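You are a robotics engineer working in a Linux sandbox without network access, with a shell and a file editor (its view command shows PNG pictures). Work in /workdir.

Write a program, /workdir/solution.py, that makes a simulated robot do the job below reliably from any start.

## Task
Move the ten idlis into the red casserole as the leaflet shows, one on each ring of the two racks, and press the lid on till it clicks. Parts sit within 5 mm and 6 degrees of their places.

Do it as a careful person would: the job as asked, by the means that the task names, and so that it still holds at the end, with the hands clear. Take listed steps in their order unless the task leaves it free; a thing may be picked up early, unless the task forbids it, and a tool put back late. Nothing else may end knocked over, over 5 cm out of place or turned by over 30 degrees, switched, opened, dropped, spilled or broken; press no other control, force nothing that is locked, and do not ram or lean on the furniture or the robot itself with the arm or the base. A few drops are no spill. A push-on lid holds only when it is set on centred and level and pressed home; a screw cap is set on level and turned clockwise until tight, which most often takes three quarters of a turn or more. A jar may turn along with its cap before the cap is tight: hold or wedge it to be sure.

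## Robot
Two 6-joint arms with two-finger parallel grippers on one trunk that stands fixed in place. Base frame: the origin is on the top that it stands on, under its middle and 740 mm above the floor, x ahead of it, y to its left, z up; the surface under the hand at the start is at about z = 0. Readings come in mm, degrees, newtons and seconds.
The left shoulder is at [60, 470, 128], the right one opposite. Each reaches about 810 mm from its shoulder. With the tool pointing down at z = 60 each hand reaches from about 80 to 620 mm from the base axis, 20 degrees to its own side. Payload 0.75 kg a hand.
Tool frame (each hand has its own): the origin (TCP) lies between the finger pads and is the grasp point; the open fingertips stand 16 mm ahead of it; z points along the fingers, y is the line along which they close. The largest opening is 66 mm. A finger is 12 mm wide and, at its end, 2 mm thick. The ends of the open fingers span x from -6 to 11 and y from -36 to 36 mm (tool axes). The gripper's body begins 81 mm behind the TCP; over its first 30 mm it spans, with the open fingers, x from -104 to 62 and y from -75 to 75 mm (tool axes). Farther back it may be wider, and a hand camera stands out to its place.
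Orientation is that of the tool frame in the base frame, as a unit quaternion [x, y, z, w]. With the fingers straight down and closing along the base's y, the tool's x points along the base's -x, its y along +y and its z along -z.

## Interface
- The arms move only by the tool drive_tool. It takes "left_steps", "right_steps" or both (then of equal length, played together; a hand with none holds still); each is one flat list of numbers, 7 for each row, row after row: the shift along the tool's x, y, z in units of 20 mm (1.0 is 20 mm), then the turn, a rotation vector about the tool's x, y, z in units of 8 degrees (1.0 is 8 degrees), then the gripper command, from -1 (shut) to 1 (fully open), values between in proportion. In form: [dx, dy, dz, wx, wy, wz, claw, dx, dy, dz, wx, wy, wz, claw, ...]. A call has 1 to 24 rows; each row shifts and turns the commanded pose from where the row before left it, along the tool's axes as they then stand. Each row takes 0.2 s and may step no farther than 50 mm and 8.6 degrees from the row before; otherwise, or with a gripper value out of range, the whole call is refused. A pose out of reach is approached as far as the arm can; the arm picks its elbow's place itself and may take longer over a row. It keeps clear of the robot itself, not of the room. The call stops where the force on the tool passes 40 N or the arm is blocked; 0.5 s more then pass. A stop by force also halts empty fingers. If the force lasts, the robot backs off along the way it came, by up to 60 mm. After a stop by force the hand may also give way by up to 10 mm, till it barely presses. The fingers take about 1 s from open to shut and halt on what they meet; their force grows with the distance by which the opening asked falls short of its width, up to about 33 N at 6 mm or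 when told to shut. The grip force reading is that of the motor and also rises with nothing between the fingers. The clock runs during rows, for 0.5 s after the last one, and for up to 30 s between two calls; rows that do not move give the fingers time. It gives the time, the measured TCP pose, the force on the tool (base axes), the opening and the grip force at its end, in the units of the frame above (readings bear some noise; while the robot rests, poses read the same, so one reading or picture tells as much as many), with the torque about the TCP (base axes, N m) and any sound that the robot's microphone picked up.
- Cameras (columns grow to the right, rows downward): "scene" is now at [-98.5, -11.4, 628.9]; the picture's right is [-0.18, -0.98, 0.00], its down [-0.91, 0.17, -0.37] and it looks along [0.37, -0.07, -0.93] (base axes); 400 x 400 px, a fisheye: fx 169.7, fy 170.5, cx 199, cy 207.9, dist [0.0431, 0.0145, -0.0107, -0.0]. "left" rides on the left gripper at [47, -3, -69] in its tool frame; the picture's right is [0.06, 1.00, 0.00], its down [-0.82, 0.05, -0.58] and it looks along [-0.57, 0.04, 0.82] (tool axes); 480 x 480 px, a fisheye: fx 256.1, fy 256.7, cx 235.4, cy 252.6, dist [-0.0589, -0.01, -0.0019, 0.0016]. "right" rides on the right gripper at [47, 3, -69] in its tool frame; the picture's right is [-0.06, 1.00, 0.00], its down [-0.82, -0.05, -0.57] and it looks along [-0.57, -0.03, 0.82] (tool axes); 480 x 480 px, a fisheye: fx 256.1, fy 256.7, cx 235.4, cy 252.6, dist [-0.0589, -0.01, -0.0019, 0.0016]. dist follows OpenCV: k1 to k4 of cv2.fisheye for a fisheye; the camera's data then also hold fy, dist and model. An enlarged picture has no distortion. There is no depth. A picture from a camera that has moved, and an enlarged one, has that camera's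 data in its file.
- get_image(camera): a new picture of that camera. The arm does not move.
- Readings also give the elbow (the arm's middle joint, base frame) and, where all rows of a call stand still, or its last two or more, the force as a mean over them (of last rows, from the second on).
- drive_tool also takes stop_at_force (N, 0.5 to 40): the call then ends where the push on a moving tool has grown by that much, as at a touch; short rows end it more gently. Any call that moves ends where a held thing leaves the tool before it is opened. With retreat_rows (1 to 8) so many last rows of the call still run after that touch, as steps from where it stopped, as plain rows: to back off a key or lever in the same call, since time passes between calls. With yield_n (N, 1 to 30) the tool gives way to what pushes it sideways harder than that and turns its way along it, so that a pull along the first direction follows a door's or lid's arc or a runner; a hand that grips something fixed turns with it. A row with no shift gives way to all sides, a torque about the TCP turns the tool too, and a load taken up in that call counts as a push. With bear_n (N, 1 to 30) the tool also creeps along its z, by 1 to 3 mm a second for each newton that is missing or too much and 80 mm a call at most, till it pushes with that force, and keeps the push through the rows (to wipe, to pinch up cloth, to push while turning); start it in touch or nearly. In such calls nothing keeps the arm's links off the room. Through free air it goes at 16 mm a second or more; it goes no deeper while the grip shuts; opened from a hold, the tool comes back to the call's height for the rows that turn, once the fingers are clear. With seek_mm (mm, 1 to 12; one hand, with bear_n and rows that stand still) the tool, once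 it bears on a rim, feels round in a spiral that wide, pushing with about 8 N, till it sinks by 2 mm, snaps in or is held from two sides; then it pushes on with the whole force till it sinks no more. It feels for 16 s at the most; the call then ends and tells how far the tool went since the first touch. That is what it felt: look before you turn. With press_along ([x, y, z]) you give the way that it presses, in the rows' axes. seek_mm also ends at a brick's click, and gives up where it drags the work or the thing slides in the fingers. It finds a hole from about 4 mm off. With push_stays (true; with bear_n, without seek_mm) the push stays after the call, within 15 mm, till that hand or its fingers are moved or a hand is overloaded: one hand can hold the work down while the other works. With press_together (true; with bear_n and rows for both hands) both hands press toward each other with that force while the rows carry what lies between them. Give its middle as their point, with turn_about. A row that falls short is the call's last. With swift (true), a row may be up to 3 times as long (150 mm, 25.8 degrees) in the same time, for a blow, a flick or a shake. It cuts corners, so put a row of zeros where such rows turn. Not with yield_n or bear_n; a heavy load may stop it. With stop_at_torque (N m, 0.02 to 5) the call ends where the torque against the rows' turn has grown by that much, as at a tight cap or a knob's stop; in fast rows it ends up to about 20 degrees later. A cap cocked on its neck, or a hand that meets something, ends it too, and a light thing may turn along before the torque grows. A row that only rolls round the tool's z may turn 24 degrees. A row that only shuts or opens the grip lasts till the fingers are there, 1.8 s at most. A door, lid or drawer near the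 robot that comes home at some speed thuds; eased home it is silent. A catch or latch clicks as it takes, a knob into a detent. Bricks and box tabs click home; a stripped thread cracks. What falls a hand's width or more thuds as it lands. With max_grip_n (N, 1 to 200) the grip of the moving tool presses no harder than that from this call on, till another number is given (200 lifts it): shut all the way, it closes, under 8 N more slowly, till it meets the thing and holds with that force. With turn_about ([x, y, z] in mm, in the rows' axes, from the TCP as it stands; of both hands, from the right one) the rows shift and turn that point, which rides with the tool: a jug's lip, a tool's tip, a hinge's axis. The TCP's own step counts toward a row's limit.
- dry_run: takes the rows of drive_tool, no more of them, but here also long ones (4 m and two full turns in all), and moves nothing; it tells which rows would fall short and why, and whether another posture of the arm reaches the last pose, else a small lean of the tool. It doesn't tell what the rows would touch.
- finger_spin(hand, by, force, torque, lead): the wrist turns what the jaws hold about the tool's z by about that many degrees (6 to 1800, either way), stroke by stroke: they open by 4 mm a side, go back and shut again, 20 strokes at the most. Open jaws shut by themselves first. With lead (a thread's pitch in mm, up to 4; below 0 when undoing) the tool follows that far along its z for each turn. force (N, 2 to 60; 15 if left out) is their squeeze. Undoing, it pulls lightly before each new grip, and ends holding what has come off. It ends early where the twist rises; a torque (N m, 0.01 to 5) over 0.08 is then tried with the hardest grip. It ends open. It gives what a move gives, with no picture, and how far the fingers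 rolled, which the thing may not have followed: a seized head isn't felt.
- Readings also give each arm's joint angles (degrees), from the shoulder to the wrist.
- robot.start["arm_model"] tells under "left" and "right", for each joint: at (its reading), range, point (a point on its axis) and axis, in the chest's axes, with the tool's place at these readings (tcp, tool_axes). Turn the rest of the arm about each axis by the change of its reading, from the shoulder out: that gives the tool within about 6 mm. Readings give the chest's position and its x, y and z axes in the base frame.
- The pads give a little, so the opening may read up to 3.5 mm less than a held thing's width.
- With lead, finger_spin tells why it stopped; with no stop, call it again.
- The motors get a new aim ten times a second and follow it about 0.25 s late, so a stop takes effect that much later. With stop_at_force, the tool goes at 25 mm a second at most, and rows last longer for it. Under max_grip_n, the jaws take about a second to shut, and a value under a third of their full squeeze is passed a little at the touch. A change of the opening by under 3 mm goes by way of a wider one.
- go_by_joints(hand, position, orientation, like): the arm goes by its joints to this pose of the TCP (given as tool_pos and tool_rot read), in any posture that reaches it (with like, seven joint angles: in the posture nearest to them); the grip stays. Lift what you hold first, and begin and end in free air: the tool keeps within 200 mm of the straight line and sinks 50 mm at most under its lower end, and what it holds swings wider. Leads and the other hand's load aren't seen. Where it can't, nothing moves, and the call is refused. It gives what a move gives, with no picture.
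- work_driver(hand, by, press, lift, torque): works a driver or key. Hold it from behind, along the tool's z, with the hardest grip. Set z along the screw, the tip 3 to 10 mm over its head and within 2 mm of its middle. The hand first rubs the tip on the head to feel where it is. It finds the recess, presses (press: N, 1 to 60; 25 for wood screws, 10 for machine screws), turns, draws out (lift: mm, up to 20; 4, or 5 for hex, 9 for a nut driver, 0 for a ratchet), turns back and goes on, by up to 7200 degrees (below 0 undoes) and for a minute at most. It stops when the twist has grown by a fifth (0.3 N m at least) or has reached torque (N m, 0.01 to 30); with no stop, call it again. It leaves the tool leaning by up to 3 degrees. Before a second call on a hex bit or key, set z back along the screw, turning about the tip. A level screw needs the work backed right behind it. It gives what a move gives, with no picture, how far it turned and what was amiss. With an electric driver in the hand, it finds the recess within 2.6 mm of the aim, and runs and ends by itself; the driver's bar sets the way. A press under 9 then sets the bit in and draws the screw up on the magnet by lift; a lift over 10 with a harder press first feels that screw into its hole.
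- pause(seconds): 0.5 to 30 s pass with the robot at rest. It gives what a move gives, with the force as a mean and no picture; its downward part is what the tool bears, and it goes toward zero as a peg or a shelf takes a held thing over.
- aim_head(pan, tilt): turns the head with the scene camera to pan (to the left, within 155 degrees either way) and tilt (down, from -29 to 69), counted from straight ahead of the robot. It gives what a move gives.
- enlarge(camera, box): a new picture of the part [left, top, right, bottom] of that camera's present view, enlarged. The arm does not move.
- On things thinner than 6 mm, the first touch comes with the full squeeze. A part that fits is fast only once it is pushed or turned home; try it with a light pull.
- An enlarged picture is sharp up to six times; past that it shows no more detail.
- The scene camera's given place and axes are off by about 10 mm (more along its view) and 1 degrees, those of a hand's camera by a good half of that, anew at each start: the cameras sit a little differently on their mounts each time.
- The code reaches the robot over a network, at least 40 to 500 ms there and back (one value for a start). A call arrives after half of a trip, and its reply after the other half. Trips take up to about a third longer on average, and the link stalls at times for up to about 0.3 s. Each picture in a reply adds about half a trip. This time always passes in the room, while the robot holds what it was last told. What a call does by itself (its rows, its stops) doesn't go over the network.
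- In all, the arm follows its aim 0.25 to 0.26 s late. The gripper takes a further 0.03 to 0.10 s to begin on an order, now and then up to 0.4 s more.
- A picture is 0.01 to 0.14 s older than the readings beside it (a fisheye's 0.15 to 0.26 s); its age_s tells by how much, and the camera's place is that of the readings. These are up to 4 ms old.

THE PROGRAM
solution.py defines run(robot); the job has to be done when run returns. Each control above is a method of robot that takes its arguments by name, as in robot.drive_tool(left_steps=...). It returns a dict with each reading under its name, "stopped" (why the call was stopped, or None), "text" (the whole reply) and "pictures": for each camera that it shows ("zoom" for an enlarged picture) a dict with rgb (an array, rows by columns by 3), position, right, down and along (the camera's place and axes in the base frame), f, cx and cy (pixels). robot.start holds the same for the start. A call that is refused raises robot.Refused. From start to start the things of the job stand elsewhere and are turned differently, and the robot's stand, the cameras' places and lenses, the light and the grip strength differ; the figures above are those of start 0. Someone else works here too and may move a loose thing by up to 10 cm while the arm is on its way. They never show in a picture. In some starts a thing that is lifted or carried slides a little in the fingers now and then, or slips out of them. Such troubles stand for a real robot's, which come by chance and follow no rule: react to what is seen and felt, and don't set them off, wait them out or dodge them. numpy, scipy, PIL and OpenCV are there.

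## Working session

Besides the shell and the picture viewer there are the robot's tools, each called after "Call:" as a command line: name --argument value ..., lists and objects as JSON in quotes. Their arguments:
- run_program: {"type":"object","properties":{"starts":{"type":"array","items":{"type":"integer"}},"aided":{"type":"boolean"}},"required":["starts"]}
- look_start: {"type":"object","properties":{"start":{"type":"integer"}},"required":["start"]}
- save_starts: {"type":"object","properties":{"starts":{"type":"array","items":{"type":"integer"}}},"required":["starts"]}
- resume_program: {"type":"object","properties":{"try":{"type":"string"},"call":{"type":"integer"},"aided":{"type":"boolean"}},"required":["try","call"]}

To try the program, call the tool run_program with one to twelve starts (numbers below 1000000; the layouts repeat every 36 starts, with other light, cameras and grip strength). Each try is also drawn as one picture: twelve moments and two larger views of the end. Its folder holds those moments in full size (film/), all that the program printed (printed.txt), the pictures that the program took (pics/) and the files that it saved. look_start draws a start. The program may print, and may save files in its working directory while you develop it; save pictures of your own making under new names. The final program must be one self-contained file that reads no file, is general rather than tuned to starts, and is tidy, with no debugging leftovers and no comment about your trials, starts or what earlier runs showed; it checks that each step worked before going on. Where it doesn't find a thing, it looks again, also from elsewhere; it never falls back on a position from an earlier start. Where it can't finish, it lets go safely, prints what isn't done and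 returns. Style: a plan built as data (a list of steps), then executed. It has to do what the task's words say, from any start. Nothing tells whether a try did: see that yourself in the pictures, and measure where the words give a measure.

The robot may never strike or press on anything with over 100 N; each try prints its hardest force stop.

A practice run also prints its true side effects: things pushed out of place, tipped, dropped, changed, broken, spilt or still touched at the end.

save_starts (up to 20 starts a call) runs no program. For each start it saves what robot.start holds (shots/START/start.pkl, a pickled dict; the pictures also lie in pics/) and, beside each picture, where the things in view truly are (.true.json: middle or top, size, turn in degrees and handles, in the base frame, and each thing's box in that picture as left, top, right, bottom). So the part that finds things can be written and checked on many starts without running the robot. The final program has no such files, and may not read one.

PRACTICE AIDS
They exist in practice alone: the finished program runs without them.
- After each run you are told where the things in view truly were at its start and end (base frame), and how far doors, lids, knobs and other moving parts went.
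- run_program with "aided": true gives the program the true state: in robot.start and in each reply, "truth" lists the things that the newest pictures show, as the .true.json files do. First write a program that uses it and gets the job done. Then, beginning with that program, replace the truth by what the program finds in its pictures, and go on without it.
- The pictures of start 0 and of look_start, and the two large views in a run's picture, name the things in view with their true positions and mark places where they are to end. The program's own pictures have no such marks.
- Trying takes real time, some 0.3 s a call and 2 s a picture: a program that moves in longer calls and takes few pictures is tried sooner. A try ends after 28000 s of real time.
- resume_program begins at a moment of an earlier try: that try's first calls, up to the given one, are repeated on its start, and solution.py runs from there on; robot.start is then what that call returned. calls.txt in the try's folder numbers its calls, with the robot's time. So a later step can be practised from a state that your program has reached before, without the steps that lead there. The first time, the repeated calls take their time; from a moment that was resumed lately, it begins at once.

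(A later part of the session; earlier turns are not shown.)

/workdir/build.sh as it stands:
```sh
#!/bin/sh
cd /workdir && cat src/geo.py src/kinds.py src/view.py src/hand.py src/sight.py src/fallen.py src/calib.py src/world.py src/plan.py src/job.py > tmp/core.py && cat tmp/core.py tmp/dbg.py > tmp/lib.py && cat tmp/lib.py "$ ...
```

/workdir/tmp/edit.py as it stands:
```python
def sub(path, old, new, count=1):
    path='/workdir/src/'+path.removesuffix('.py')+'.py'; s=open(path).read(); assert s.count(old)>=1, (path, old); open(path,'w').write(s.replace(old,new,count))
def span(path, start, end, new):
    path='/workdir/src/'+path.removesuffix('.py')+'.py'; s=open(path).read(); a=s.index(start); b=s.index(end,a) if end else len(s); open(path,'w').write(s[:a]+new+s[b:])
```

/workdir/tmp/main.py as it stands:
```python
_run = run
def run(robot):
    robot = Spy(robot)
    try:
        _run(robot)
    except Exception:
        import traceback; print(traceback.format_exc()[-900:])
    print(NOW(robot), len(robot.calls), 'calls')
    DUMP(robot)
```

Call:
run_program --starts '[82,84,85,66,53,39]' --aided true

```text
start 82: the program ran to its end; ended at 719 s after 443 calls; force stops 0; side effects: none; picture: runs/032_start82/film.png
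truly, at the start (base frame, mm): red casserole middle [343.0, -113.0, 45.0], turned -89.0 degrees; small rack middle [251.0, -363.0, 16.0], turned -95.0 degrees; small idli middle [269.0, 332.0, 12.0], turned -135.0 degrees; small idli middle [113.0, 94.0, 12.0], turned 4.0 degrees; small idli middle [71.0, 233.0, 12.0], turned -118.0 degrees; small idli middle [78.0, -93.0, 12.0], turned 62.0 degrees; small idli middle [430.0, 76.0, 12.0], turned 105.0 degrees; large rack middle [539.0, -426.0, 16.0], turned -85.0 degrees; small idli middle [391.0, 500.0, 12.0], turned -9.0 degrees; small idli middle [474.0, 342.0, 17.0], turned -48.0 degrees; small idli middle [406.0, 320.0, 17.0], turned 19.0 degrees; small idli middle [672.0, 209.0, 12.0], turned 97.0 degrees; small idli middle [474.0, 227.0, 17.0], turned 153.0 degrees; red lid middle [276.0, -621.0, 27.0], turned -90.0 degrees; leaflet middle [596.0, -61.0, 133.0], turned -89.0 degrees; muslin-lined steamer plate middle [265.0, 155.0, 17.0], turned -90.0 degrees
truly, at the end (base frame, mm): red casserole middle [343.0, -113.0, 45.0], turned -89.0 degrees; small idli middle [269.0, 332.0, 12.0], turned -135.0 degrees; small idli middle [113.0, 94.0, 12.0], turned 4.0 degrees; small idli middle [71.0, 233.0, 12.0], turned -118.0 degrees; small idli middle [78.0, -93.0, 12.0], turned 62.0 degrees; small idli middle [430.0, 76.0, 12.0], turned 105.0 degrees; large rack middle [342.0, -112.0, 62.0], turned -90.0 degrees; small idli middle [391.0, 500.0, 12.0], turned -9.0 degrees; small idli middle [474.0, 342.0, 17.0], turned -48.0 degrees; small idli middle [406.0, 320.0, 17.0], turned 19.0 degrees; small idli middle [672.0, 209.0, 12.0], turned 97.0 degrees; small idli middle [474.0, 227.0, 17.0], turned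 153.0 degrees; red lid middle [343.0, -113.0, 109.0], turned -7.0 degrees; muslin-lined steamer plate middle [455.0, 285.0, 17.0], turned -90.0 degrees; muslin-lined steamer plate middle [265.0, 155.0, 17.0], turned -90.0 degrees
While trying to set the small rack on the casserole's floor: injected slip
While trying to set the small rack on the casserole's floor: injected slip
While trying to set the small rack on the casserole's floor: the right arm was held up (stopped in row 1 (right hand): the held thing left the tool; the commanded pose is now the measured one)
While trying to set the small rack on the casserole's floor: the right arm was held up (stopped in row 8 (right hand): the held thing left the tool; the commanded pose is now the measured one)
While trying to set the large rack on the casserole's ledge: injected slip
While trying to set the large rack on the casserole's ledge: injected slip
While trying to set the lid on: injected slip
While trying to set the lid on: injected slip
t=719 443 calls

start 84: the program ran to its end; ended at 671 s after 381 calls; force stops 0; side effects: none; picture: runs/032_start84/film.png
truly, at the start (base frame, mm): red casserole middle [396.0, -145.0, 45.0], turned 3.0 degrees; small rack middle [280.0, -406.0, 16.0], turned -92.0 degrees; small idli middle [323.0, 311.0, 12.0], turned 136.0 degrees; small idli middle [109.0, 95.0, 12.0], turned 34.0 degrees; small idli middle [263.0, 73.0, 18.0], turned 125.0 degrees; small idli middle [473.0, 37.0, 12.0], turned 7.0 degrees; small idli middle [215.0, -191.0, 12.0], turned -120.0 degrees; large rack middle [614.0, -548.0, 16.0], turned 155.0 degrees; small idli middle [701.0, 134.0, 12.0], turned -46.0 degrees; small idli middle [633.0, 392.0, 12.0],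 turned -83.0 degrees; small idli middle [456.0, 270.0, 17.0], turned 19.0 degrees; small idli middle [456.0, 199.0, 17.0], turned 86.0 degrees; small idli middle [393.0, 419.0, 12.0], turned 91.0 degrees; red lid middle [227.0, -666.0, 27.0], turned -92.0 degrees; muslin-lined steamer plate middle [315.0, 105.0, 17.0], turned -90.0 degrees; leaflet middle [669.0, -130.0, 133.0], turned -90.0 degrees
truly, at the end (base frame, mm): red casserole middle [396.0, -144.0, 45.0], turned 3.0 degrees; small rack middle [397.0, -145.0, 26.0], turned -162.0 degrees; small idli middle [323.0, 311.0, 12.0], turned 136.0 degrees; small idli middle [109.0, 95.0, 12.0], turned 34.0 degrees; small idli middle [263.0, 73.0, 18.0], turned 125.0 degrees; small idli middle [473.0, 37.0, 12.0], turned 7.0 degrees; small idli middle [215.0, -191.0, 12.0], turned -120.0 degrees; large rack middle [397.0, -145.0, 62.0], turned 54.0 degrees; small idli middle [701.0, 134.0, 12.0], turned -46.0 degrees; small idli middle [633.0, 392.0, 12.0], turned -83.0 degrees; small idli middle [456.0, 270.0, 17.0], turned 19.0 degrees; small idli middle [456.0, 199.0, 17.0], turned 86.0 degrees; small idli middle [393.0, 419.0, 12.0], turned 91.0 degrees; red lid middle [396.0, -144.0, 109.0], turned 101.0 degrees; muslin-lined steamer plate middle [505.0, 235.0, 17.0], turned -90.0 degrees; muslin-lined steamer plate middle [315.0, 105.0, 17.0], turned -90.0 degrees
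While trying to set the small rack on the casserole's floor: injected slip
While trying to set the small rack on the casserole's floor: injected slip
While trying to set the large rack on the casserole's ledge: injected slip
While trying to set the large rack on the casserole's ledge: injected slip
While trying to set the lid on: injected slip
While trying to set the lid on: injected slip
t=671 381 calls

start 85: the program ran to its end; ended at 1055 s after 504 calls; force stops 0; side effects: none; picture: runs/032_start85/film.png
truly, at the start (base frame, mm): red casserole middle [350.0, -50.0, 45.0], turned -90.0 degrees; small rack middle [172.0, -291.0, 16.0], turned 2.0 degrees; small idli middle [376.0, 205.0, 17.0], turned -90.0 degrees; small idli middle [454.0, 166.0, 12.0], turned -103.0 degrees; small idli middle [182.0, 367.0, 12.0], turned 163.0 degrees; small idli middle [97.0, 298.0, 12.0], turned 17.0 degrees; small idli middle [135.0, 61.0, 12.0], turned -99.0 degrees; large rack middle [634.0, -413.0, 16.0], turned 84.0 degrees; small idli middle [493.0, 526.0, 12.0], turned -11.0 degrees; small idli middle [607.0, 223.0, 12.0], turned -3.0 degrees; small idli middle [456.0, 370.0, 17.0], turned 19.0 degrees; small idli middle [456.0, 299.0, 17.0], turned 86.0 degrees; small idli middle [712.0, 244.0, 12.0], turned -10.0 degrees; red lid middle [323.0, -578.0, 27.0], turned -89.0 degrees; muslin-lined steamer plate middle [315.0, 205.0, 17.0], turned -90.0 degrees; muslin-lined steamer plate middle [505.0, 335.0, 17.0], turned -90.0 degrees
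truly, at the end (base frame, mm): red casserole middle [350.0, -50.0, 45.0], turned -90.0 degrees; small rack middle [349.0, -50.0, 26.0], turned 126.0 degrees; small idli middle [376.0, 205.0, 17.0], turned -90.0 degrees; small idli middle [454.0, 166.0, 12.0], turned -103.0 degrees; small idli middle [182.0, 367.0, 12.0], turned 163.0 degrees; small idli middle [97.0, 298.0, 12.0], turned 17.0 degrees; small idli middle [135.0, 61.0, 12.0], turned -99.0 degrees; large rack middle [349.0, -52.0, 62.0], turned 54.0 degrees; small idli middle [493.0, 526.0, 12.0], turned -11.0 degrees; small idli middle [607.0, 223.0, 12.0], turned -3.0 degrees; small idli middle [456.0, 370.0, 17.0], turned 19.0 degrees; small idli middle [456.0, 299.0, 17.0], turned 86.0 degrees; small idli middle [712.0, 244.0, 12.0], turned -10.0 degrees; red lid middle [349.0, -51.0, 110.0], turned -139.0 degrees; muslin-lined steamer plate middle [505.0, 335.0, 17.0], turned -90.0 degrees; muslin-lined steamer plate middle [315.0, 205.0, 17.0], turned -90.0 degrees
While trying to set the small rack on the casserole's floor: the small rack is not where it was
While trying to set the small rack on the casserole's floor: the right arm was held up (stopped in row 10 (right hand): the held thing left the tool; the commanded pose is now the measured one)
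While trying to set the small rack on the casserole's floor: the right hand does not come to rest at its place
While trying to set the small rack on the casserole's floor: injected slip
While trying to set the small rack on the casserole's floor: injected slip
While trying to set the large rack on the casserole's ledge: injected slip
While trying to set the large rack on the casserole's ledge: injected slip
While trying to set the large rack on the casserole's ledge: the right hand does not get down to its place
While trying to set the lid on: injected slip
While trying to set the lid on: injected slip
While trying to set the lid on: the right hand does not get down to its place
t=1054 504 calls

start 66: the program ran to its end; ended at 585 s after 373 calls; force stops 0; side effects: none; picture: runs/032_start66/film.png
truly, at the start (base frame, mm): red casserole middle [376.0, -151.0, 45.0], turned -89.0 degrees; small rack middle [236.0, -437.0, 16.0], turned -172.0 degrees; small idli middle [199.0, -118.0, 12.0], turned 119.0 degrees; small idli middle [98.0, 176.0, 12.0], turned 6.0 degrees; small idli middle [70.0, -92.0, 12.0], turned 173.0 degrees; small idli middle [284.0, 285.0, 12.0], turned -106.0 degrees; small idli middle [104.0, 3.0, 12.0], turned -58.0 degrees; large rack middle [580.0, -551.0, 16.0], turned -4.0 degrees; small idli middle [565.0, 98.0, 12.0], turned 167.0 degrees; small idli middle [408.0, 400.0, 12.0], turned -92.0 degrees; small idli middle [707.0, 258.0, 12.0], turned 55.0 degrees; small idli middle [364.0, 312.0, 12.0], turned -92.0 degrees; small idli middle [458.0, 37.0, 12.0], turned -165.0 degrees; red lid middle [264.0, -745.0, 27.0], turned -79.0 degrees; muslin-lined steamer plate middle [315.0, 105.0, 17.0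], turned -90.0 degrees; muslin-lined steamer plate middle [505.0, 235.0, 17.0], turned -90.0 degrees
truly, at the end (base frame, mm): red casserole middle [376.0, -151.0, 45.0], turned -89.0 degrees; small rack middle [374.0, -151.0, 26.0], turned 126.0 degrees; small idli middle [199.0, -118.0, 12.0], turned 119.0 degrees; small idli middle [98.0, 176.0, 12.0], turned 6.0 degrees; small idli middle [70.0, -92.0, 12.0], turned 173.0 degrees; small idli middle [284.0, 285.0, 12.0], turned -106.0 degrees; small idli middle [104.0, 3.0, 12.0], turned -58.0 degrees; large rack middle [374.0, -151.0, 62.0], turned 53.0 degrees; small idli middle [565.0, 98.0, 12.0], turned 167.0 degrees; small idli middle [408.0, 400.0, 12.0], turned -92.0 degrees; small idli middle [707.0, 258.0, 12.0], turned 55.0 degrees; small idli middle [364.0, 312.0, 12.0], turned -92.0 degrees; small idli middle [458.0, 37.0, 12.0], turned -165.0 degrees; red lid middle [376.0, -151.0, 109.0], turned 106.0 degrees; muslin-lined steamer plate middle [505.0, 235.0, 17.0], turned -90.0 degrees; muslin-lined steamer plate middle [315.0, 105.0, 17.0], turned -90.0 degrees
While trying to set the small rack on the casserole's floor: injected slip
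While trying to set the small rack on the casserole's floor: injected slip
While trying to set the large rack on the casserole's ledge: injected slip
While trying to set the large rack on the casserole's ledge: injected slip
While trying to set the lid on: injected slip
While trying to set the lid on: injected slip
t=585 373 calls

start 53: the program ran to its end; ended at 705 s after 415 calls; force stops 0; side effects: none; picture: runs/032_start53/film.png
truly, at the start (base frame, mm): red casserole middle [350.0, -50.0, 45.0], turned -90.0 degrees; small rack middle [139.0, -299.0, 16.0], turned -172.0 degrees; small idli middle [186.0, 57.0, 12.0], turned 91.0 degrees; small idli middle [289.0, 395.0, 12.0], turned 83.0 degrees; small idli middle [195.0, 317.0, 12.0], turned -18.0 degrees; small idli middle [144.0, -131.0, 12.0], turned 76.0 degrees; small idli middle [86.0, 106.0, 12.0], turned 4.0 degrees; large rack middle [426.0, -307.0, 16.0], turned -93.0 degrees; small idli middle [394.0, 491.0, 12.0], turned 2.0 degrees; small idli middle [693.0, 445.0, 12.0], turned -91.0 degrees; small idli middle [715.0, 241.0, 12.0], turned 21.0 degrees; small idli middle [468.0, 156.0, 12.0], turned 21.0 degrees; small idli middle [524.0, 277.0, 17.0], turned 153.0 degrees; red lid middle [433.0, -606.0, 27.0], turned 149.0 degrees; muslin-lined steamer plate middle [315.0, 205.0, 17.0], turned -90.0 degrees; muslin-lined steamer plate middle [505.0, 335.0, 17.0], turned -90.0 degrees
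truly, at the end (base frame, mm): red casserole middle [350.0, -50.0, 45.0], turned -90.0 degrees; small rack middle [350.0, -50.0, 26.0], turned -160.0 degrees; small idli middle [186.0, 57.0, 12.0], turned 91.0 degrees; small idli middle [289.0, 395.0, 12.0], turned 83.0 degrees; small idli middle [195.0, 317.0, 12.0], turned -18.0 degrees; small idli middle [144.0, -131.0, 12.0], turned 76.0 degrees; small idli middle [86.0, 106.0, 12.0], turned 4.0 degrees; large rack middle [349.0, -51.0, 62.0], turned -160.0 degrees; small idli middle [394.0, 491.0, 12.0], turned 2.0 degrees; small idli middle [693.0, 445.0, 12.0], turned -91.0 degrees; small idli middle [715.0, 241.0, 12.0], turned 21.0 degrees; small idli middle [468.0, 156.0, 12.0], turned 21.0 degrees; small idli middle [524.0, 277.0, 17.0], turned 153.0 degrees; red lid middle [350.0, -50.0, 110.0], turned -36.0 degrees; muslin-lined steamer plate middle [505.0, 335.0, 17.0], turned -90.0 degrees; muslin-lined steamer plate middle [315.0, 205.0, 17.0], turned -90.0 degrees
While trying to set the small rack on the casserole's floor: injected slip
While trying to set the small rack on the casserole's floor: injected slip
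While trying to set the large rack on the casserole's ledge: injected slip
While trying to set the large rack on the casserole's ledge: injected slip
While trying to set the lid on: injected slip
While trying to set the lid on: injected slip
While trying to set the lid on: the lid is not where it was
While trying to set the lid on: the lid is not where it was
While trying to set the lid on: the lid is not where it was
t=705 415 calls

start 39: the program ran to its end; ended at 613 s after 387 calls; force stops 0; side effects: none; picture: runs/032_start39/film.png
truly, at the start (base frame, mm): red casserole middle [317.0, -154.0, 45.0], turned -88.0 degrees; small rack middle [249.0, -410.0, 16.0], turned -98.0 degrees; small idli middle [427.0, 22.0, 12.0], turned -179.0 degrees; small idli middle [503.0, -105.0, 12.0], turned -55.0 degrees; small idli middle [110.0, 181.0, 12.0], turned -10.0 degrees; small idli middle [143.0, -72.0, 12.0], turned -91.0 degrees; small idli middle [334.0, 47.0, 17.0], turned 178.0 degrees; large rack middle [562.0, -500.0, 16.0], turned -92.0 degrees; small idli middle [621.0, 145.0, 12.0], turned -130.0 degrees; small idli middle [624.0, 338.0, 12.0], turned 137.0 degrees; small idli middle [281.0, 259.0, 12.0], turned 44.0 degrees; small idli middle [353.0, 379.0, 12.0], turned 43.0 degrees; small idli middle [505.0, 71.0, 12.0], turned 6.0 degrees; red lid middle [316.0, -692.0, 27.0], turned -87.0 degrees; muslin-lined steamer plate middle [315.0, 105.0, 17.0], turned -90.0 degrees; muslin-lined steamer plate middle [505.0, 235.0, 17.0], turned -90.0 degrees
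truly, at the end (base frame, mm): red casserole middle [317.0, -153.0, 45.0], turned -88.0 degrees; small idli middle [427.0, 22.0, 12.0], turned -179.0 degrees; small idli middle [503.0, -105.0, 12.0], turned -55.0 degrees; small idli middle [110.0, 181.0, 12.0], turned -10.0 degrees; small idli middle [143.0, -72.0, 12.0], turned -91.0 degrees; small idli middle [334.0, 47.0, 17.0], turned 178.0 degrees; large rack middle [318.0, -153.0, 62.0], turned -90.0 degrees; small idli middle [621.0, 145.0, 12.0], turned -130.0 degrees; small idli middle [624.0, 338.0, 12.0], turned 137.0 degrees; small idli middle [281.0, 259.0, 12.0], turned 44.0 degrees; small idli middle [353.0, 379.0, 12.0], turned 43.0 degrees; small idli middle [505.0, 71.0, 12.0], turned 6.0 degrees; red lid middle [317.0, -153.0, 109.0], turned -174.0 degrees; muslin-lined steamer plate middle [505.0, 235.0, 17.0], turned -90.0 degrees; muslin-lined steamer plate middle [315.0, 105.0, 17.0], turned -90.0 degrees
While trying to set the small rack on the casserole's floor: injected slip
While trying to set the small rack on the casserole's floor: injected slip
While trying to set the large rack on the casserole's ledge: injected slip
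While trying to set the large rack on the casserole's ledge: injected slip
While trying to set the lid on: injected slip
While trying to set the lid on: injected slip
t=613 387 calls
```

```bash
cd /workdir; grep -h -A2 "   draw" runs/032_*/log.txt | cut -c1-150; echo; grep -B6 -A3 "does not come to rest\|does not get down" runs/032_start85/log.txt | cut -c1-150; echo; grep -B3 -A2 "lid is not where" runs/032_start53/log.txt | cut -c1-150; rm -f runs/03[12]_*/calls.pkl; ./build.sh tmp/main.py
```

```text
 50    draw 20.56 [19.6  6.2  0. ] [ 7.3 18.4 32.8 32.8]
 52    follow small rack 0.61 1.00 [2, 3, 4] [-0.8  0.5  0.6  0.1 -0.1  0.2]
 52 hold 14.50 [ 4.5 -0.3  7.4] off [ 3.5 -0.6  0.8] (np.float64(0.3), [0])
--
 48    draw 37.52 [36.4 23.2  0. ] [ 7.7 18.2 21.4 29.6]
 50    follow small rack 0.47 0.99 [2, 3, 4] [ 0.2 -0.5  0.1  0.2  0.  -0.1]
 50 hold 14.60 [ 4.  -0.2  8.1] off [-2.6 -4.9 -0.2] (np.float64(0.4), [0])
--
 49    draw 41.88 [41.4  6.7  0. ] [ 6.6 18.1 73.1 73.1]
 51    follow small rack 0.49 0.99 [0, 1, 2, 3] [-0.2 -1.4  0.8  0.1 -0.1  0.1]
 51 hold 14.80 [ 3.9 -0.   6.6] off [ 0.8 -0.6 -0.1] (np.float64(0.5), [0])
--
 64    draw 77.17 [19.1 74.8  0. ] [ 6.6 18.1 66.8 77.7]
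 65 ODD drive_tool stopped in row 10 (right hand): the held thing left the tool; the commanded pose is now the measured one []
 65 TROUBLE the right arm was held up (stopped in row 10 (right hand): the held thing left the tool; the commanded pose is now the measured one)
--
107    draw 64.14 [16.  62.1  0. ] [ 6.9 18.1 95.5 95.5]
109    follow small rack 0.60 0.89 [0, 1, 2, 3] [ 0.4  1.2  0.1  0.1 -0.2  0.1]
109 hold 15.20 [ 4.4 -0.1  7.2] off [ 7.5  1.4 -0.9] (np.float64(0.4), [1])

 85    settle right 52.58 [0.  0.  4.5]
 86    follow small rack 0.93 0.86 [0, 1, 2, 4] [-0.2  0.2 -0.2 -0.   0.   0. ]
 87 ODD drive_tool None [('right hand out of reach, approached as far as the arm can', "row 1 (row 1: the arm would meet the robot's body; short by 7.
 87    settle right 33.58 [ 0.  -0.5 23.4]
 88 ODD drive_tool None [('right hand out of reach, approached as far as the arm can', "row 1 (row 1: the arm would meet the robot's body; short by 8.
 88    settle right 33.58 [-0.1 -0.5 23.4]
 88 TROUBLE the right hand does not come to rest at its place
 96 survey {'casserole': 1, 'lid': 1, 'small rack': 1, 'large rack': 1, 'steamer plate': 2, 'idli': 10} 10 0
 98    saw casserole 0.88 1.00 [354.5 -45.8  -0.7] off [ 4.3  4.  -0.2]
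 98 STEP set the small rack on the casserole's floor t=186
--
303 grasp large rack right 14.70 9.90
305    follow large rack 0.57 1.00 [0, 2, 3, 4] [-1.   1.2  0.   0.2  0.   0.1]
305 hold 14.70 [ 2.9 -0.   6.3] off [ 5.2  5.3 -0.2] (np.float64(0.4), [0])
308    settle right 37.16 [-1.1  1.9 -0.8]
309    final right 27.16 [0.8 1.7 5.1]
310    opened [-0.3 -1.7 -6.3]
311 TROUBLE the right hand does not get down to its place
317 survey {'small rack': 1, 'casserole': 1, 'lid': 1, 'large rack': 1, 'steamer plate': 2, 'idli': 10} 10 0
319    askew large rack []
321    askew large rack []
--
458    follow lid 0.33 1.00 [-0.6 -0.1 -0.4  0.1 -0.1 -0. ]
458 hold 40.50 [3.4 0.5 6.1] off [ 4.1  5.9 -0.4] (np.float64(0.5), [0])
459    settle right 150.88 [ 2.7 -2.9  0.7]
460    settle right 150.88 [ 2.4 -1.6 -2.2]
461    settle right 150.88 [-0.1  1.4  2.4]
462    final right 135.88 [-1.2  0.1  5. ]
462 TROUBLE the right hand does not get down to its place
468 survey {'small rack': 1, 'large rack': 1, 'casserole': 1, 'steamer plate': 2, 'idli': 10} 10 0
471    settle right 65.03 [-1.1  0.6 -0.8]
472    final right 55.03 [-1.   0.4  0.1]

343 survey {'small rack': 1, 'large rack': 1, 'casserole': 1, 'steamer plate': 2, 'idli': 10} 10 1
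345    askew lid [(np.float64(0.88), np.float64(0.78)), (np.float64(0.88), np.float64(0.78)), (np.float64(0.88), np.float64(0.78))]
345    retrieve [348.9 -86.6  65.8] 38.85 off [-114.1  118.5   11.8] [29]
347 TROUBLE the lid is not where it was
353 survey {'small rack': 1, 'large rack': 1, 'casserole': 1, 'steamer plate': 2, 'idli': 10} 10 0
355    askew lid [(np.float64(0.88), np.float64(0.78)), (np.float64(0.86), np.float64(0.77)), (np.float64(0.88), np.float64(0.76))]
355    retrieve [348.9 -86.8  65.8] 39.26 off [-114.2  118.2   11.7] [29]
357 TROUBLE the lid is not where it was
363 survey {'small rack': 1, 'large rack': 1, 'casserole': 1, 'steamer plate': 2, 'idli': 10} 10 0
365    askew lid [(np.float64(0.86), np.float64(0.77)), (np.float64(0.86), np.float64(0.77)), (np.float64(0.86), np.float64(0.77))]
365    retrieve [352.2 -59.9  75.3] 0.43 off [-108.9  162.    27.3] [29]
367 TROUBLE the lid is not where it was
373 survey {'small rack': 1, 'large rack': 1, 'casserole': 1, 'steamer plate': 2, 'idli': 10} 10 0
375    askew lid [(np.float64(0.71), np.float64(0.96)), (np.float64(0.86), np.float64(0.77)), (np.float64(0.86), np.float64(0.77))]
```

```bash
cd /workdir; sed -n 61,170p src/sight.py; cat src/fallen.py; grep -h -A1 "askew lid \[(" runs/03*/log.txt runs/027*/log.txt | sed 's/np.float64//g' | cut -c1-140 | grep -v '^--' | head -40
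```

```text
def has_pale_knob(view, lid):
    knob = colours_on(view, lid, circle(12, KNOB_TOP[2], 12))
    return len(knob) > 5 and np.percentile(redness(knob), 80) < 0.15


def looks_like(view, kind, pose):
    """Whether the colours within a fitted outline suit the kind."""
    if kind in (*RACKS, PLATE):
        return knob_kind(view, pose) is kind
    inside = colours_on(view, pose, circle(0.6 * kind.radius, kind.profile[0][1], 36))
    if len(inside) < 6:
        return False
    if kind is IDLI:
        return np.median(inside) > 60 and np.median(redness(inside)) < 0.12
    return (np.median(redness(inside)) > 0.2) == (kind is LID)


def clear_fit(view, kind, guess, slack):
    """A fit that leaves no doubt, or None. An idli may lean on something."""
    fit = fit_outline(view, kind, guess, slack, reach=4 + kind.radius / 12)
    if kind is IDLI and 0.4 < fit.matched < 0.8:
        leaning = fit_outline(view, kind, guess, ASKEW)
        fit = leaning if leaning.matched > 0.87 else fit
    return fit if fit.matched > (0.75 if kind is IDLI else 0.5) else None


def faint_fit(view, kind, guess, slack):
    """The same for an idli on a rack: its outline is faint, and a bare ring differs only by its dark holes."""
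    fit = fit_outline(view, kind, guess, slack)
    pixels, scale = view.flat_pixels(raised(fit.pose, 16), 19, 1.0)
    dents = cv2.morphologyEx(np.log(view.read(view.layer(kind.tint), pixels) + 8), cv2.MORPH_BLACKHAT, np.ones((5, 5)))
    dents = dents[(np.hypot(*np.meshgrid(scale, scale)) < 19) & view.shows(pixels)]
    return fit if fit.matched > 0.38 and len(dents) > 300 and np.percentile(dents, 98) < 0.07 else None


def find_things(view, kind, around, half, count, slack, fit_with=clear_fit, hints=()):
    """Fits of up to count things of a kind within half of a pose, the clearest first."""
    fits = [fit_with(view, kind, guess, slack) for guess in (*find_round(view, kind, around, half, count + 5), *hints)
            if kind is IDLI or looks_like(view, kind, guess)]
    fits = [fit for fit in fits if fit and fit.shown > 0.45 and looks_like(view, kind, fit.pose)]
    distinct = []
    for fit in sorted(fits, key=lambda fit: -fit.matched * np.sqrt(fit.shown)):
        if all(apart(fit.pose, other.pose) > kind.radius for other in distinct):
            distinct.append(fit)
    return distinct[:count]


def seek_askew(view, kind, around, reach=70, steepest=18):
    """The pose of a rack or the lid that may lie askew and raised within reach of a place, or None."""
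    leans = np.vstack([circle(tilt, count=1 + tilt // 3) for tilt in range(0, steepest + 1, 18)])
    planes = [nudged(level(around, height), np.r_[0, 0, 0, lean]) for height in (8, 35, 62, 90) for lean in leans]
    if kind is LID:
        fits = [fit_outline(view, LID, guess, ASKEW * 2, reach=20)
                for plane in planes for guess in find_round(view, LID, plane, reach, 1)]
        fits = [fit_outline(view, LID, fit.pose, ASKEW) for fit in fits]
        fits = [fit for fit in fits if fit.shown > 0.45 and fit.matched > 0.6 and has_pale_knob(view, fit.pose)]
    else:
        fits = sorted((fit_rack(view, plane, ASKEW, reach) for plane in planes), key=lambda fit: -fit.shown * fit.matched)[:3]
        for _ in range(2):
            fits = [fit_rack(view, fit.pose, ASKEW, reach=10) for fit in fits]
        fits = [fit for fit in fits if len(bare_rings(fit)) > 1 and knob_kind(view, fit.pose) is kind]
    LOG("   askew", kind.name, [(round(fit.shown, 2), round(fit.matched, 2)) for fit in sorted(fits, key=lambda fit: -fit.shown * fit.matched)[:3]])
    return max(fits, key=lambda fit: fit.shown * fit.matched).pose if fits else None


def centred_on(rack, idlis):
    """The pose of a rack with no bare ring, shifted a little and turned so that its rings lie under its five idlis."""
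    places = carry(np.linalg.inv(rack), [idli.pose[:3, 3] for idli in idlis])
    middle = np.clip(places.mean(axis=0), -2.5, 2.5) * [1, 1, 0]
    ways = unit(places[:, :2] - middle[:2]) @ [1, 1j]
    LOG("   pentagon", middle, np.angle((ways**5).sum(), deg=True) / 5)
    return rack @ frame(middle, turn("z", np.angle((ways**5).sum(), deg=True) / 5))


def slid(view, kind, pose, height):
    """A pose slid along the camera's line of sight to a height."""
    sight = carry(pose, [0, 0, kind.profile[0][1]]) - view.eye
    return frame(sight * (height - pose[2, 3]) / sight[2]) @ pose


def stood(view, kind, pose, height):
    return level(slid(view, kind, pose, height), height)


def find_leaflet(view):
    """The pose of the standing leaflet, from where its light front meets the dark table."""
    half, layer = LEAFLET_WIDTH / 2, np.log(cv2.GaussianBlur(view.layer(BRIGHT), (0, 0), 1.0) + 8)
    along, up = np.linspace(-half + 15, half - 15, 24), np.linspace(10, 70, 6)
    edges = np.array([(y, 0) for y in along] + [(y, z) for y in (-half, half) for z in up])
    inward = np.array([(0, 1)] * len(along) + [(y, 0) for y in (1, -1) for _ in up])

    def front(points):
        y, z = points.T
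        return np.c_[(z / LEAFLET_HEIGHT - 1) * LEAFLET_DEPTH / 2, y, z]

    places = np.dstack(np.meshgrid(np.arange(500, 760, 5), np.arange(-380, 120, 5), [0])).reshape(-1, 1, 3)
    best = (0.0, None)
    for yaw in range(-12, 13, 2):
        inner, outer = (view.read(layer, view.project(places + front(edges + 5 * way * inward) @ turn("z", yaw).T))
                        for way in (1, -1))
        score = np.clip(inner - outer, 0, 0.6).mean(axis=1)
        if score.max() > best[0]:
            best = (score.max(), frame(places[score.argmax(), 0], turn("z", yaw)))
    return best[1] if best[0] > 0.25 else None


# ---------------------------------------------------------------- an idli that has fallen into the casserole

IDLI_HALVES = np.array([26.8, 26.8, 12.2])
IDLI_SKIN = IDLI_HALVES * np.vstack([circle(np.cos(angle), np.sin(angle), 12) for angle in np.radians(range(-90, 91, 22))])
LEANS = np.vstack([circle(tilt, count=count) for tilt, count in ((0, 1), (25, 6), (45, 12), (66, 15), (88, 20))])[:, :2]


def come_to_rest(guesses, face, others):
    """For each guess (x, y and two of lean), the pose of the middle of an idli that rests on a face or on other idlis."""
    axes = Rotation.from_rotvec(np.c_[guesses[:, 2:], np.zeros(len(guesses))], degrees=True).as_matrix()
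    x, y, z = np.moveaxis(np.float32(axes @ IDLI_SKIN.T), 1, 0)
    ground = np.zeros_like(z)
    for other in others:
        middle = carry(np.linalg.inv(face) @ other.pose, IDLI.grasp_point)
        within = 1 - ((x + guesses[:, :1] - middle[0])**2 + (y + guesses[:, 1:2] - middle[1])**2) / IDLI_HALVES[0]**2
        ground = np.maximum(ground, (within > 0) * (middle[2] + IDLI_HALVES[2] * np.sqrt(abs(within))))
    return face @ frame(np.c_[guesses[:, :2], (ground - z).max(axis=1)], axes)


def edges_and_holes(view, blur):
    """For each pixel, the way in which the picture darkens, and how thick small dark spots lie there."""
    grey = np.log(view.layer(IDLI.tint) + 8)
    spots = np.float32(cv2.morphologyEx(grey, cv2.MORPH_BLACKHAT, np.ones((5, 5))) > 0.08)
    falls = [-ndimage.gaussian_filter(grey, blur, order) for order in ((0, 1), (1, 0))]
    return np.dstack([*falls, cv2.GaussianBlur(spots, (0, 0), 2.5)]) * view.clear[..., None]


def evidence(view, layers, poses, count):
    """How much of an idli's outline a picture bears out at each pose, and how much it could, in pixels."""
    axes, middles = poses[:, :3, :3], poses[:, None, :3, 3]
    sight = unit(((view.eye - middles) @ axes)[:, 0] / IDLI_HALVES)
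    first = unit(np.cross(sight, [0.6, 0.8, 0]))
    rim = circle(1, count=count)[:, :2] @ np.stack([first, np.cross(first, sight)], axis=1) * IDLI_HALVES
    pixels = view.project(middles + rim @ axes.swapaxes(1, 2))
    along, middle = np.roll(pixels, -1, 1) - np.roll(pixels, 1, 1), pixels.mean(axis=1, keepdims=True)
    length, fall = np.linalg.norm(along, axis=2), view.read(layers, pixels)[..., :2]
    steep, facing = np.linalg.norm(fall, axis=2), (unit(fall) * unit(along)[..., ::-1]) @ [1, -1]
    edge = facing**6 * steep / (steep + 0.012) * np.where(facing > 0, 1, 0.5)
    holes = view.read(layers, middle + (pixels - middle) * np.resize([0.7, 0.35], count)[:, None])[..., 2]
    return (length * (edge - 2 * holes)).sum(axis=1), (length * (1 + view.shows(pixels)) / 2).sum(axis=1)


def seek_fallen(views, face, others, bare):
    """The pose of the middle of one more idli on a rack's face, beside the others and the bare rings; or None."""
    for view, other in itertools.product(views, others):
        view.hide(carry(other.pose, IDLI_SKIN * 1.08 + IDLI.grasp_point))
    coarse, fine = ([(view, edges_and_holes(view, blur)) for view in views] for blur in (1.5, 0.8))

    def merit(guesses, pictures, count):
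        poses = come_to_rest(guesses, face, others)
        found, possible = np.sum([evidence(*picture, poses, count) for picture in pictures], axis=0)
        is_ring = (np.linalg.norm(guesses[:, None, :2] - bare[:, :2], axis=2) < 7).any(axis=1)
        return found / possible - 0.002 * np.hypot(*guesses[:, 2:].T).clip(0, 30) - 0.1 * is_ring

    places = np.array([place for place in itertools.product(np.arange(-98, 99, 3.5), repeat=2) if np.hypot(*place) < 99])
    guesses = np.array([np.c_[places, np.tile(lean, (len(places), 1))] for lean in LEANS])
    merits = np.concatenate([merit(leaning, coarse, 20) for leaning in guesses])
    guesses, steps = guesses.reshape(-1, 4), np.array(list(itertools.product((0, -1, 1), repeat=4)))
    best, highest = None, 0.5
    for _ in range(10):
        guess = guesses[merits.argmax()]
        merits[np.linalg.norm((guesses - guess) / [9, 9, 60, 60], axis=1) < 1] = -np.inf
        for size in (1, 1, 1, 0.6, 0.6, 0.3, 0.3):
            tried = guess + size * steps * [1.6, 1.6, 12, 12]
            guess = tried[merit(tried, coarse if size == 1 else fine, 48).argmax()]
        if merit(guess[None], fine, 48)[0] > highest:
            best, highest = come_to_rest(guess[None], face, others)[0], merit(guess[None], fine, 48)[0]
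    LOG("   fallen", highest, best is not None and (best[:3, 3], tilt_of(best)))
    return best
294    askew lid [((0.94), (1.0)), ((0.94), (1.0)), ((0.94), (0.97))]
294    retrieve [ 436.5 -316.    47.9] 26.60 off [ 2.8  0.4 -1. ] [28]
337    askew lid [((0.93), (0.99)), ((0.93), (0.99)), ((0.93), (0.99))]
337    retrieve [ 440.8 -306.6   49.3] 27.27 off [ 2.5  0.7 -0.7] [28]
303    askew lid [((0.67), (1.0)), ((0.67), (0.98)), ((0.67), (0.98))]
303    retrieve [ 389.3 -133.2   89.6] 0.76 off [  0.3 -11.5  -0.4] [0]
345    askew lid [((0.88), (0.78)), ((0.88), (0.78)), ((0.88), (0.78))]
345    retrieve [348.9 -86.6  65.8] 38.85 off [-114.1  118.5   11.8] [29]
355    askew lid [((0.88), (0.78)), ((0.86), (0.77)), ((0.88), (0.76))]
355    retrieve [348.9 -86.8  65.8] 39.26 off [-114.2  118.2   11.7] [29]
365    askew lid [((0.86), (0.77)), ((0.86), (0.77)), ((0.86), (0.77))]
365    retrieve [352.2 -59.9  75.3] 0.43 off [-108.9  162.    27.3] [29]
375    askew lid [((0.71), (0.96)), ((0.86), (0.77)), ((0.86), (0.77))]
375    retrieve [ 451.5 -223.1   49.6] 28.24 off [ -2.7 -11.8  -1.6] [29]
279    askew lid [((0.71), (0.98)), ((0.71), (0.98)), ((0.71), (0.98))]
279    retrieve [ 407.7 -247.8   89.8] 1.42 off [ 1.4 -1.7 -0.2] [0]
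321    askew lid [((0.93), (0.99)), ((0.93), (0.99)), ((0.93), (0.99))]
321    retrieve [ 449.7 -318.8   53.4] 30.18 off [-0.7 -0.2 -0.2] [30]
348    askew lid [((0.75), (1.0)), ((0.75), (1.0)), ((0.75), (1.0))]
348    retrieve [ 372.4 -206.4   89.4] 0.23 off [ 5.4  4.5 -0.6] [0]
390    askew lid [((0.76), (0.98)), ((0.75), (0.98)), ((0.75), (0.98))]
390    retrieve [ 378.6 -178.3   89.2] 0.49 off [ 5.7  3.5 -0.8] [0]
288    askew lid [((1.0), (0.99)), ((1.0), (0.99)), ((1.0), (0.99))]
288    retrieve [ 445.1 -344.8   46.6] 26.52 off [-1.3 -0.6 -1.2] [27]
330    askew lid [((0.76), (1.0)), ((0.76), (1.0)), ((0.76), (1.0))]
330    retrieve [ 449.3 -246.1   89.3] 0.33 off [-0.7 -1.3 -0.7] [0]
384    askew lid [((1.0), (1.0)), ((1.0), (1.0)), ((1.0), (1.0))]
384    retrieve [ 402.8 -238.2   49.8] 27.33 off [5.2 5.5 0.8] [28]
426    askew lid [((0.85), (1.0)), ((0.85), (1.0)), ((0.85), (1.0))]
426    retrieve [ 412.8 -229.1   51.1] 28.08 off [ 4.6  4.7 -0.1] [29]
309    askew lid [((0.68), (1.0)), ((0.68), (0.98)), ((0.68), (0.98))]
309    retrieve [ 468.4 -208.8   89.5] 0.30 off [-0.7 -0.9 -0.5] [0]
352    askew lid [((0.75), (0.98)), ((0.75), (0.98)), ((0.75), (0.98))]
352    retrieve [ 444.5 -146.4   89.5] 10.27 off [-0.4 -1.   0.1] [10]
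373    askew lid [((1.0), (1.0)), ((1.0), (1.0)), ((1.0), (1.0))]
373    retrieve [ 417.4 -453.4    0.1] 0.80 off [-0.7 -1.7  0.1] [0]
266    askew lid [((0.96), (1.0)), ((0.96), (1.0)), ((0.96), (1.0))]
266    retrieve [ 358.1 -248.9   48.7] 27.28 off [-6.5  1.1 -0.3] [28]
308    askew lid [((1.0), (1.0)), ((1.0), (1.0)), ((1.0), (1.0))]
308    retrieve [ 408.8 -265.2   -0.4] 0.68 off [-7.4  0.5 -0.4] [0]
```

```bash
cd /workdir/tmp; python - <<'E'
from edit import *
sub('sight', "fit.shown > 0.45 and fit.matched > 0.6 and has_pale_knob", "fit.shown > 0.45 and fit.matched > 0.86 and has_pale_knob")
E
cd ..; ./build.sh tmp/main.py; cat tmp/ev.py
```

```text
import sys,pickle,glob,numpy as np,re
np.set_printoptions(precision=1,suppress=True,linewidth=200)
for run in sys.argv[1:]:
  for f in sorted(glob.glob(f'/workdir/runs/{run}*/calls.pkl')):
    s,c=pickle.load(open(f,'rb')); best={}; lid=None
    for n,k,r in c:
        T=r.get('truth') or []
        if isinstance(T,dict): T=[x for v in T.values() for x in v]
        get=lambda w:[t for t in T if w in t['name']]
        for w in('small rack','large rack'):
            for t in get(w):
                p=np.array(t['centre']); a=np.radians(t['yaw']+90+72*np.arange(5)); R=p[:2]+63*np.c_[np.cos(a),np.sin(a)]
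                for i in get('idli'):
                    q=np.array(i['centre']); d=np.linalg.norm(R-q[:2],axis=1)
                    if d.min()<30 and abs(q[2]-p[2]-1)<14 and r.get('right_grip_width',66)>60: best.setdefault(w,{})[int(d.argmin())]=d.min()
                if get('casserole') and np.linalg.norm(p[:2]-get('casserole')[0]['centre'][:2])<30: best[w+'o']=np.linalg.norm(p[:2]-get('casserole')[0]['centre'][:2])
        if get('lid') and get('casserole'): lid=np.array(get('lid')[0]['centre'])-get('casserole')[0]['centre']
    log=open(f.replace('calls.pkl','log.txt')).read()
    print(f.split('/')[-2],*[f"{np.array(sorted(best.get(w,{}).values()))} {best.get(w+'o',-1):.1f}" for w in('small rack','large rack')],'lid',lid,'snap' if 'snap' in log else 'NO SNAP','troubles',log.count('TROUBLE'))
```

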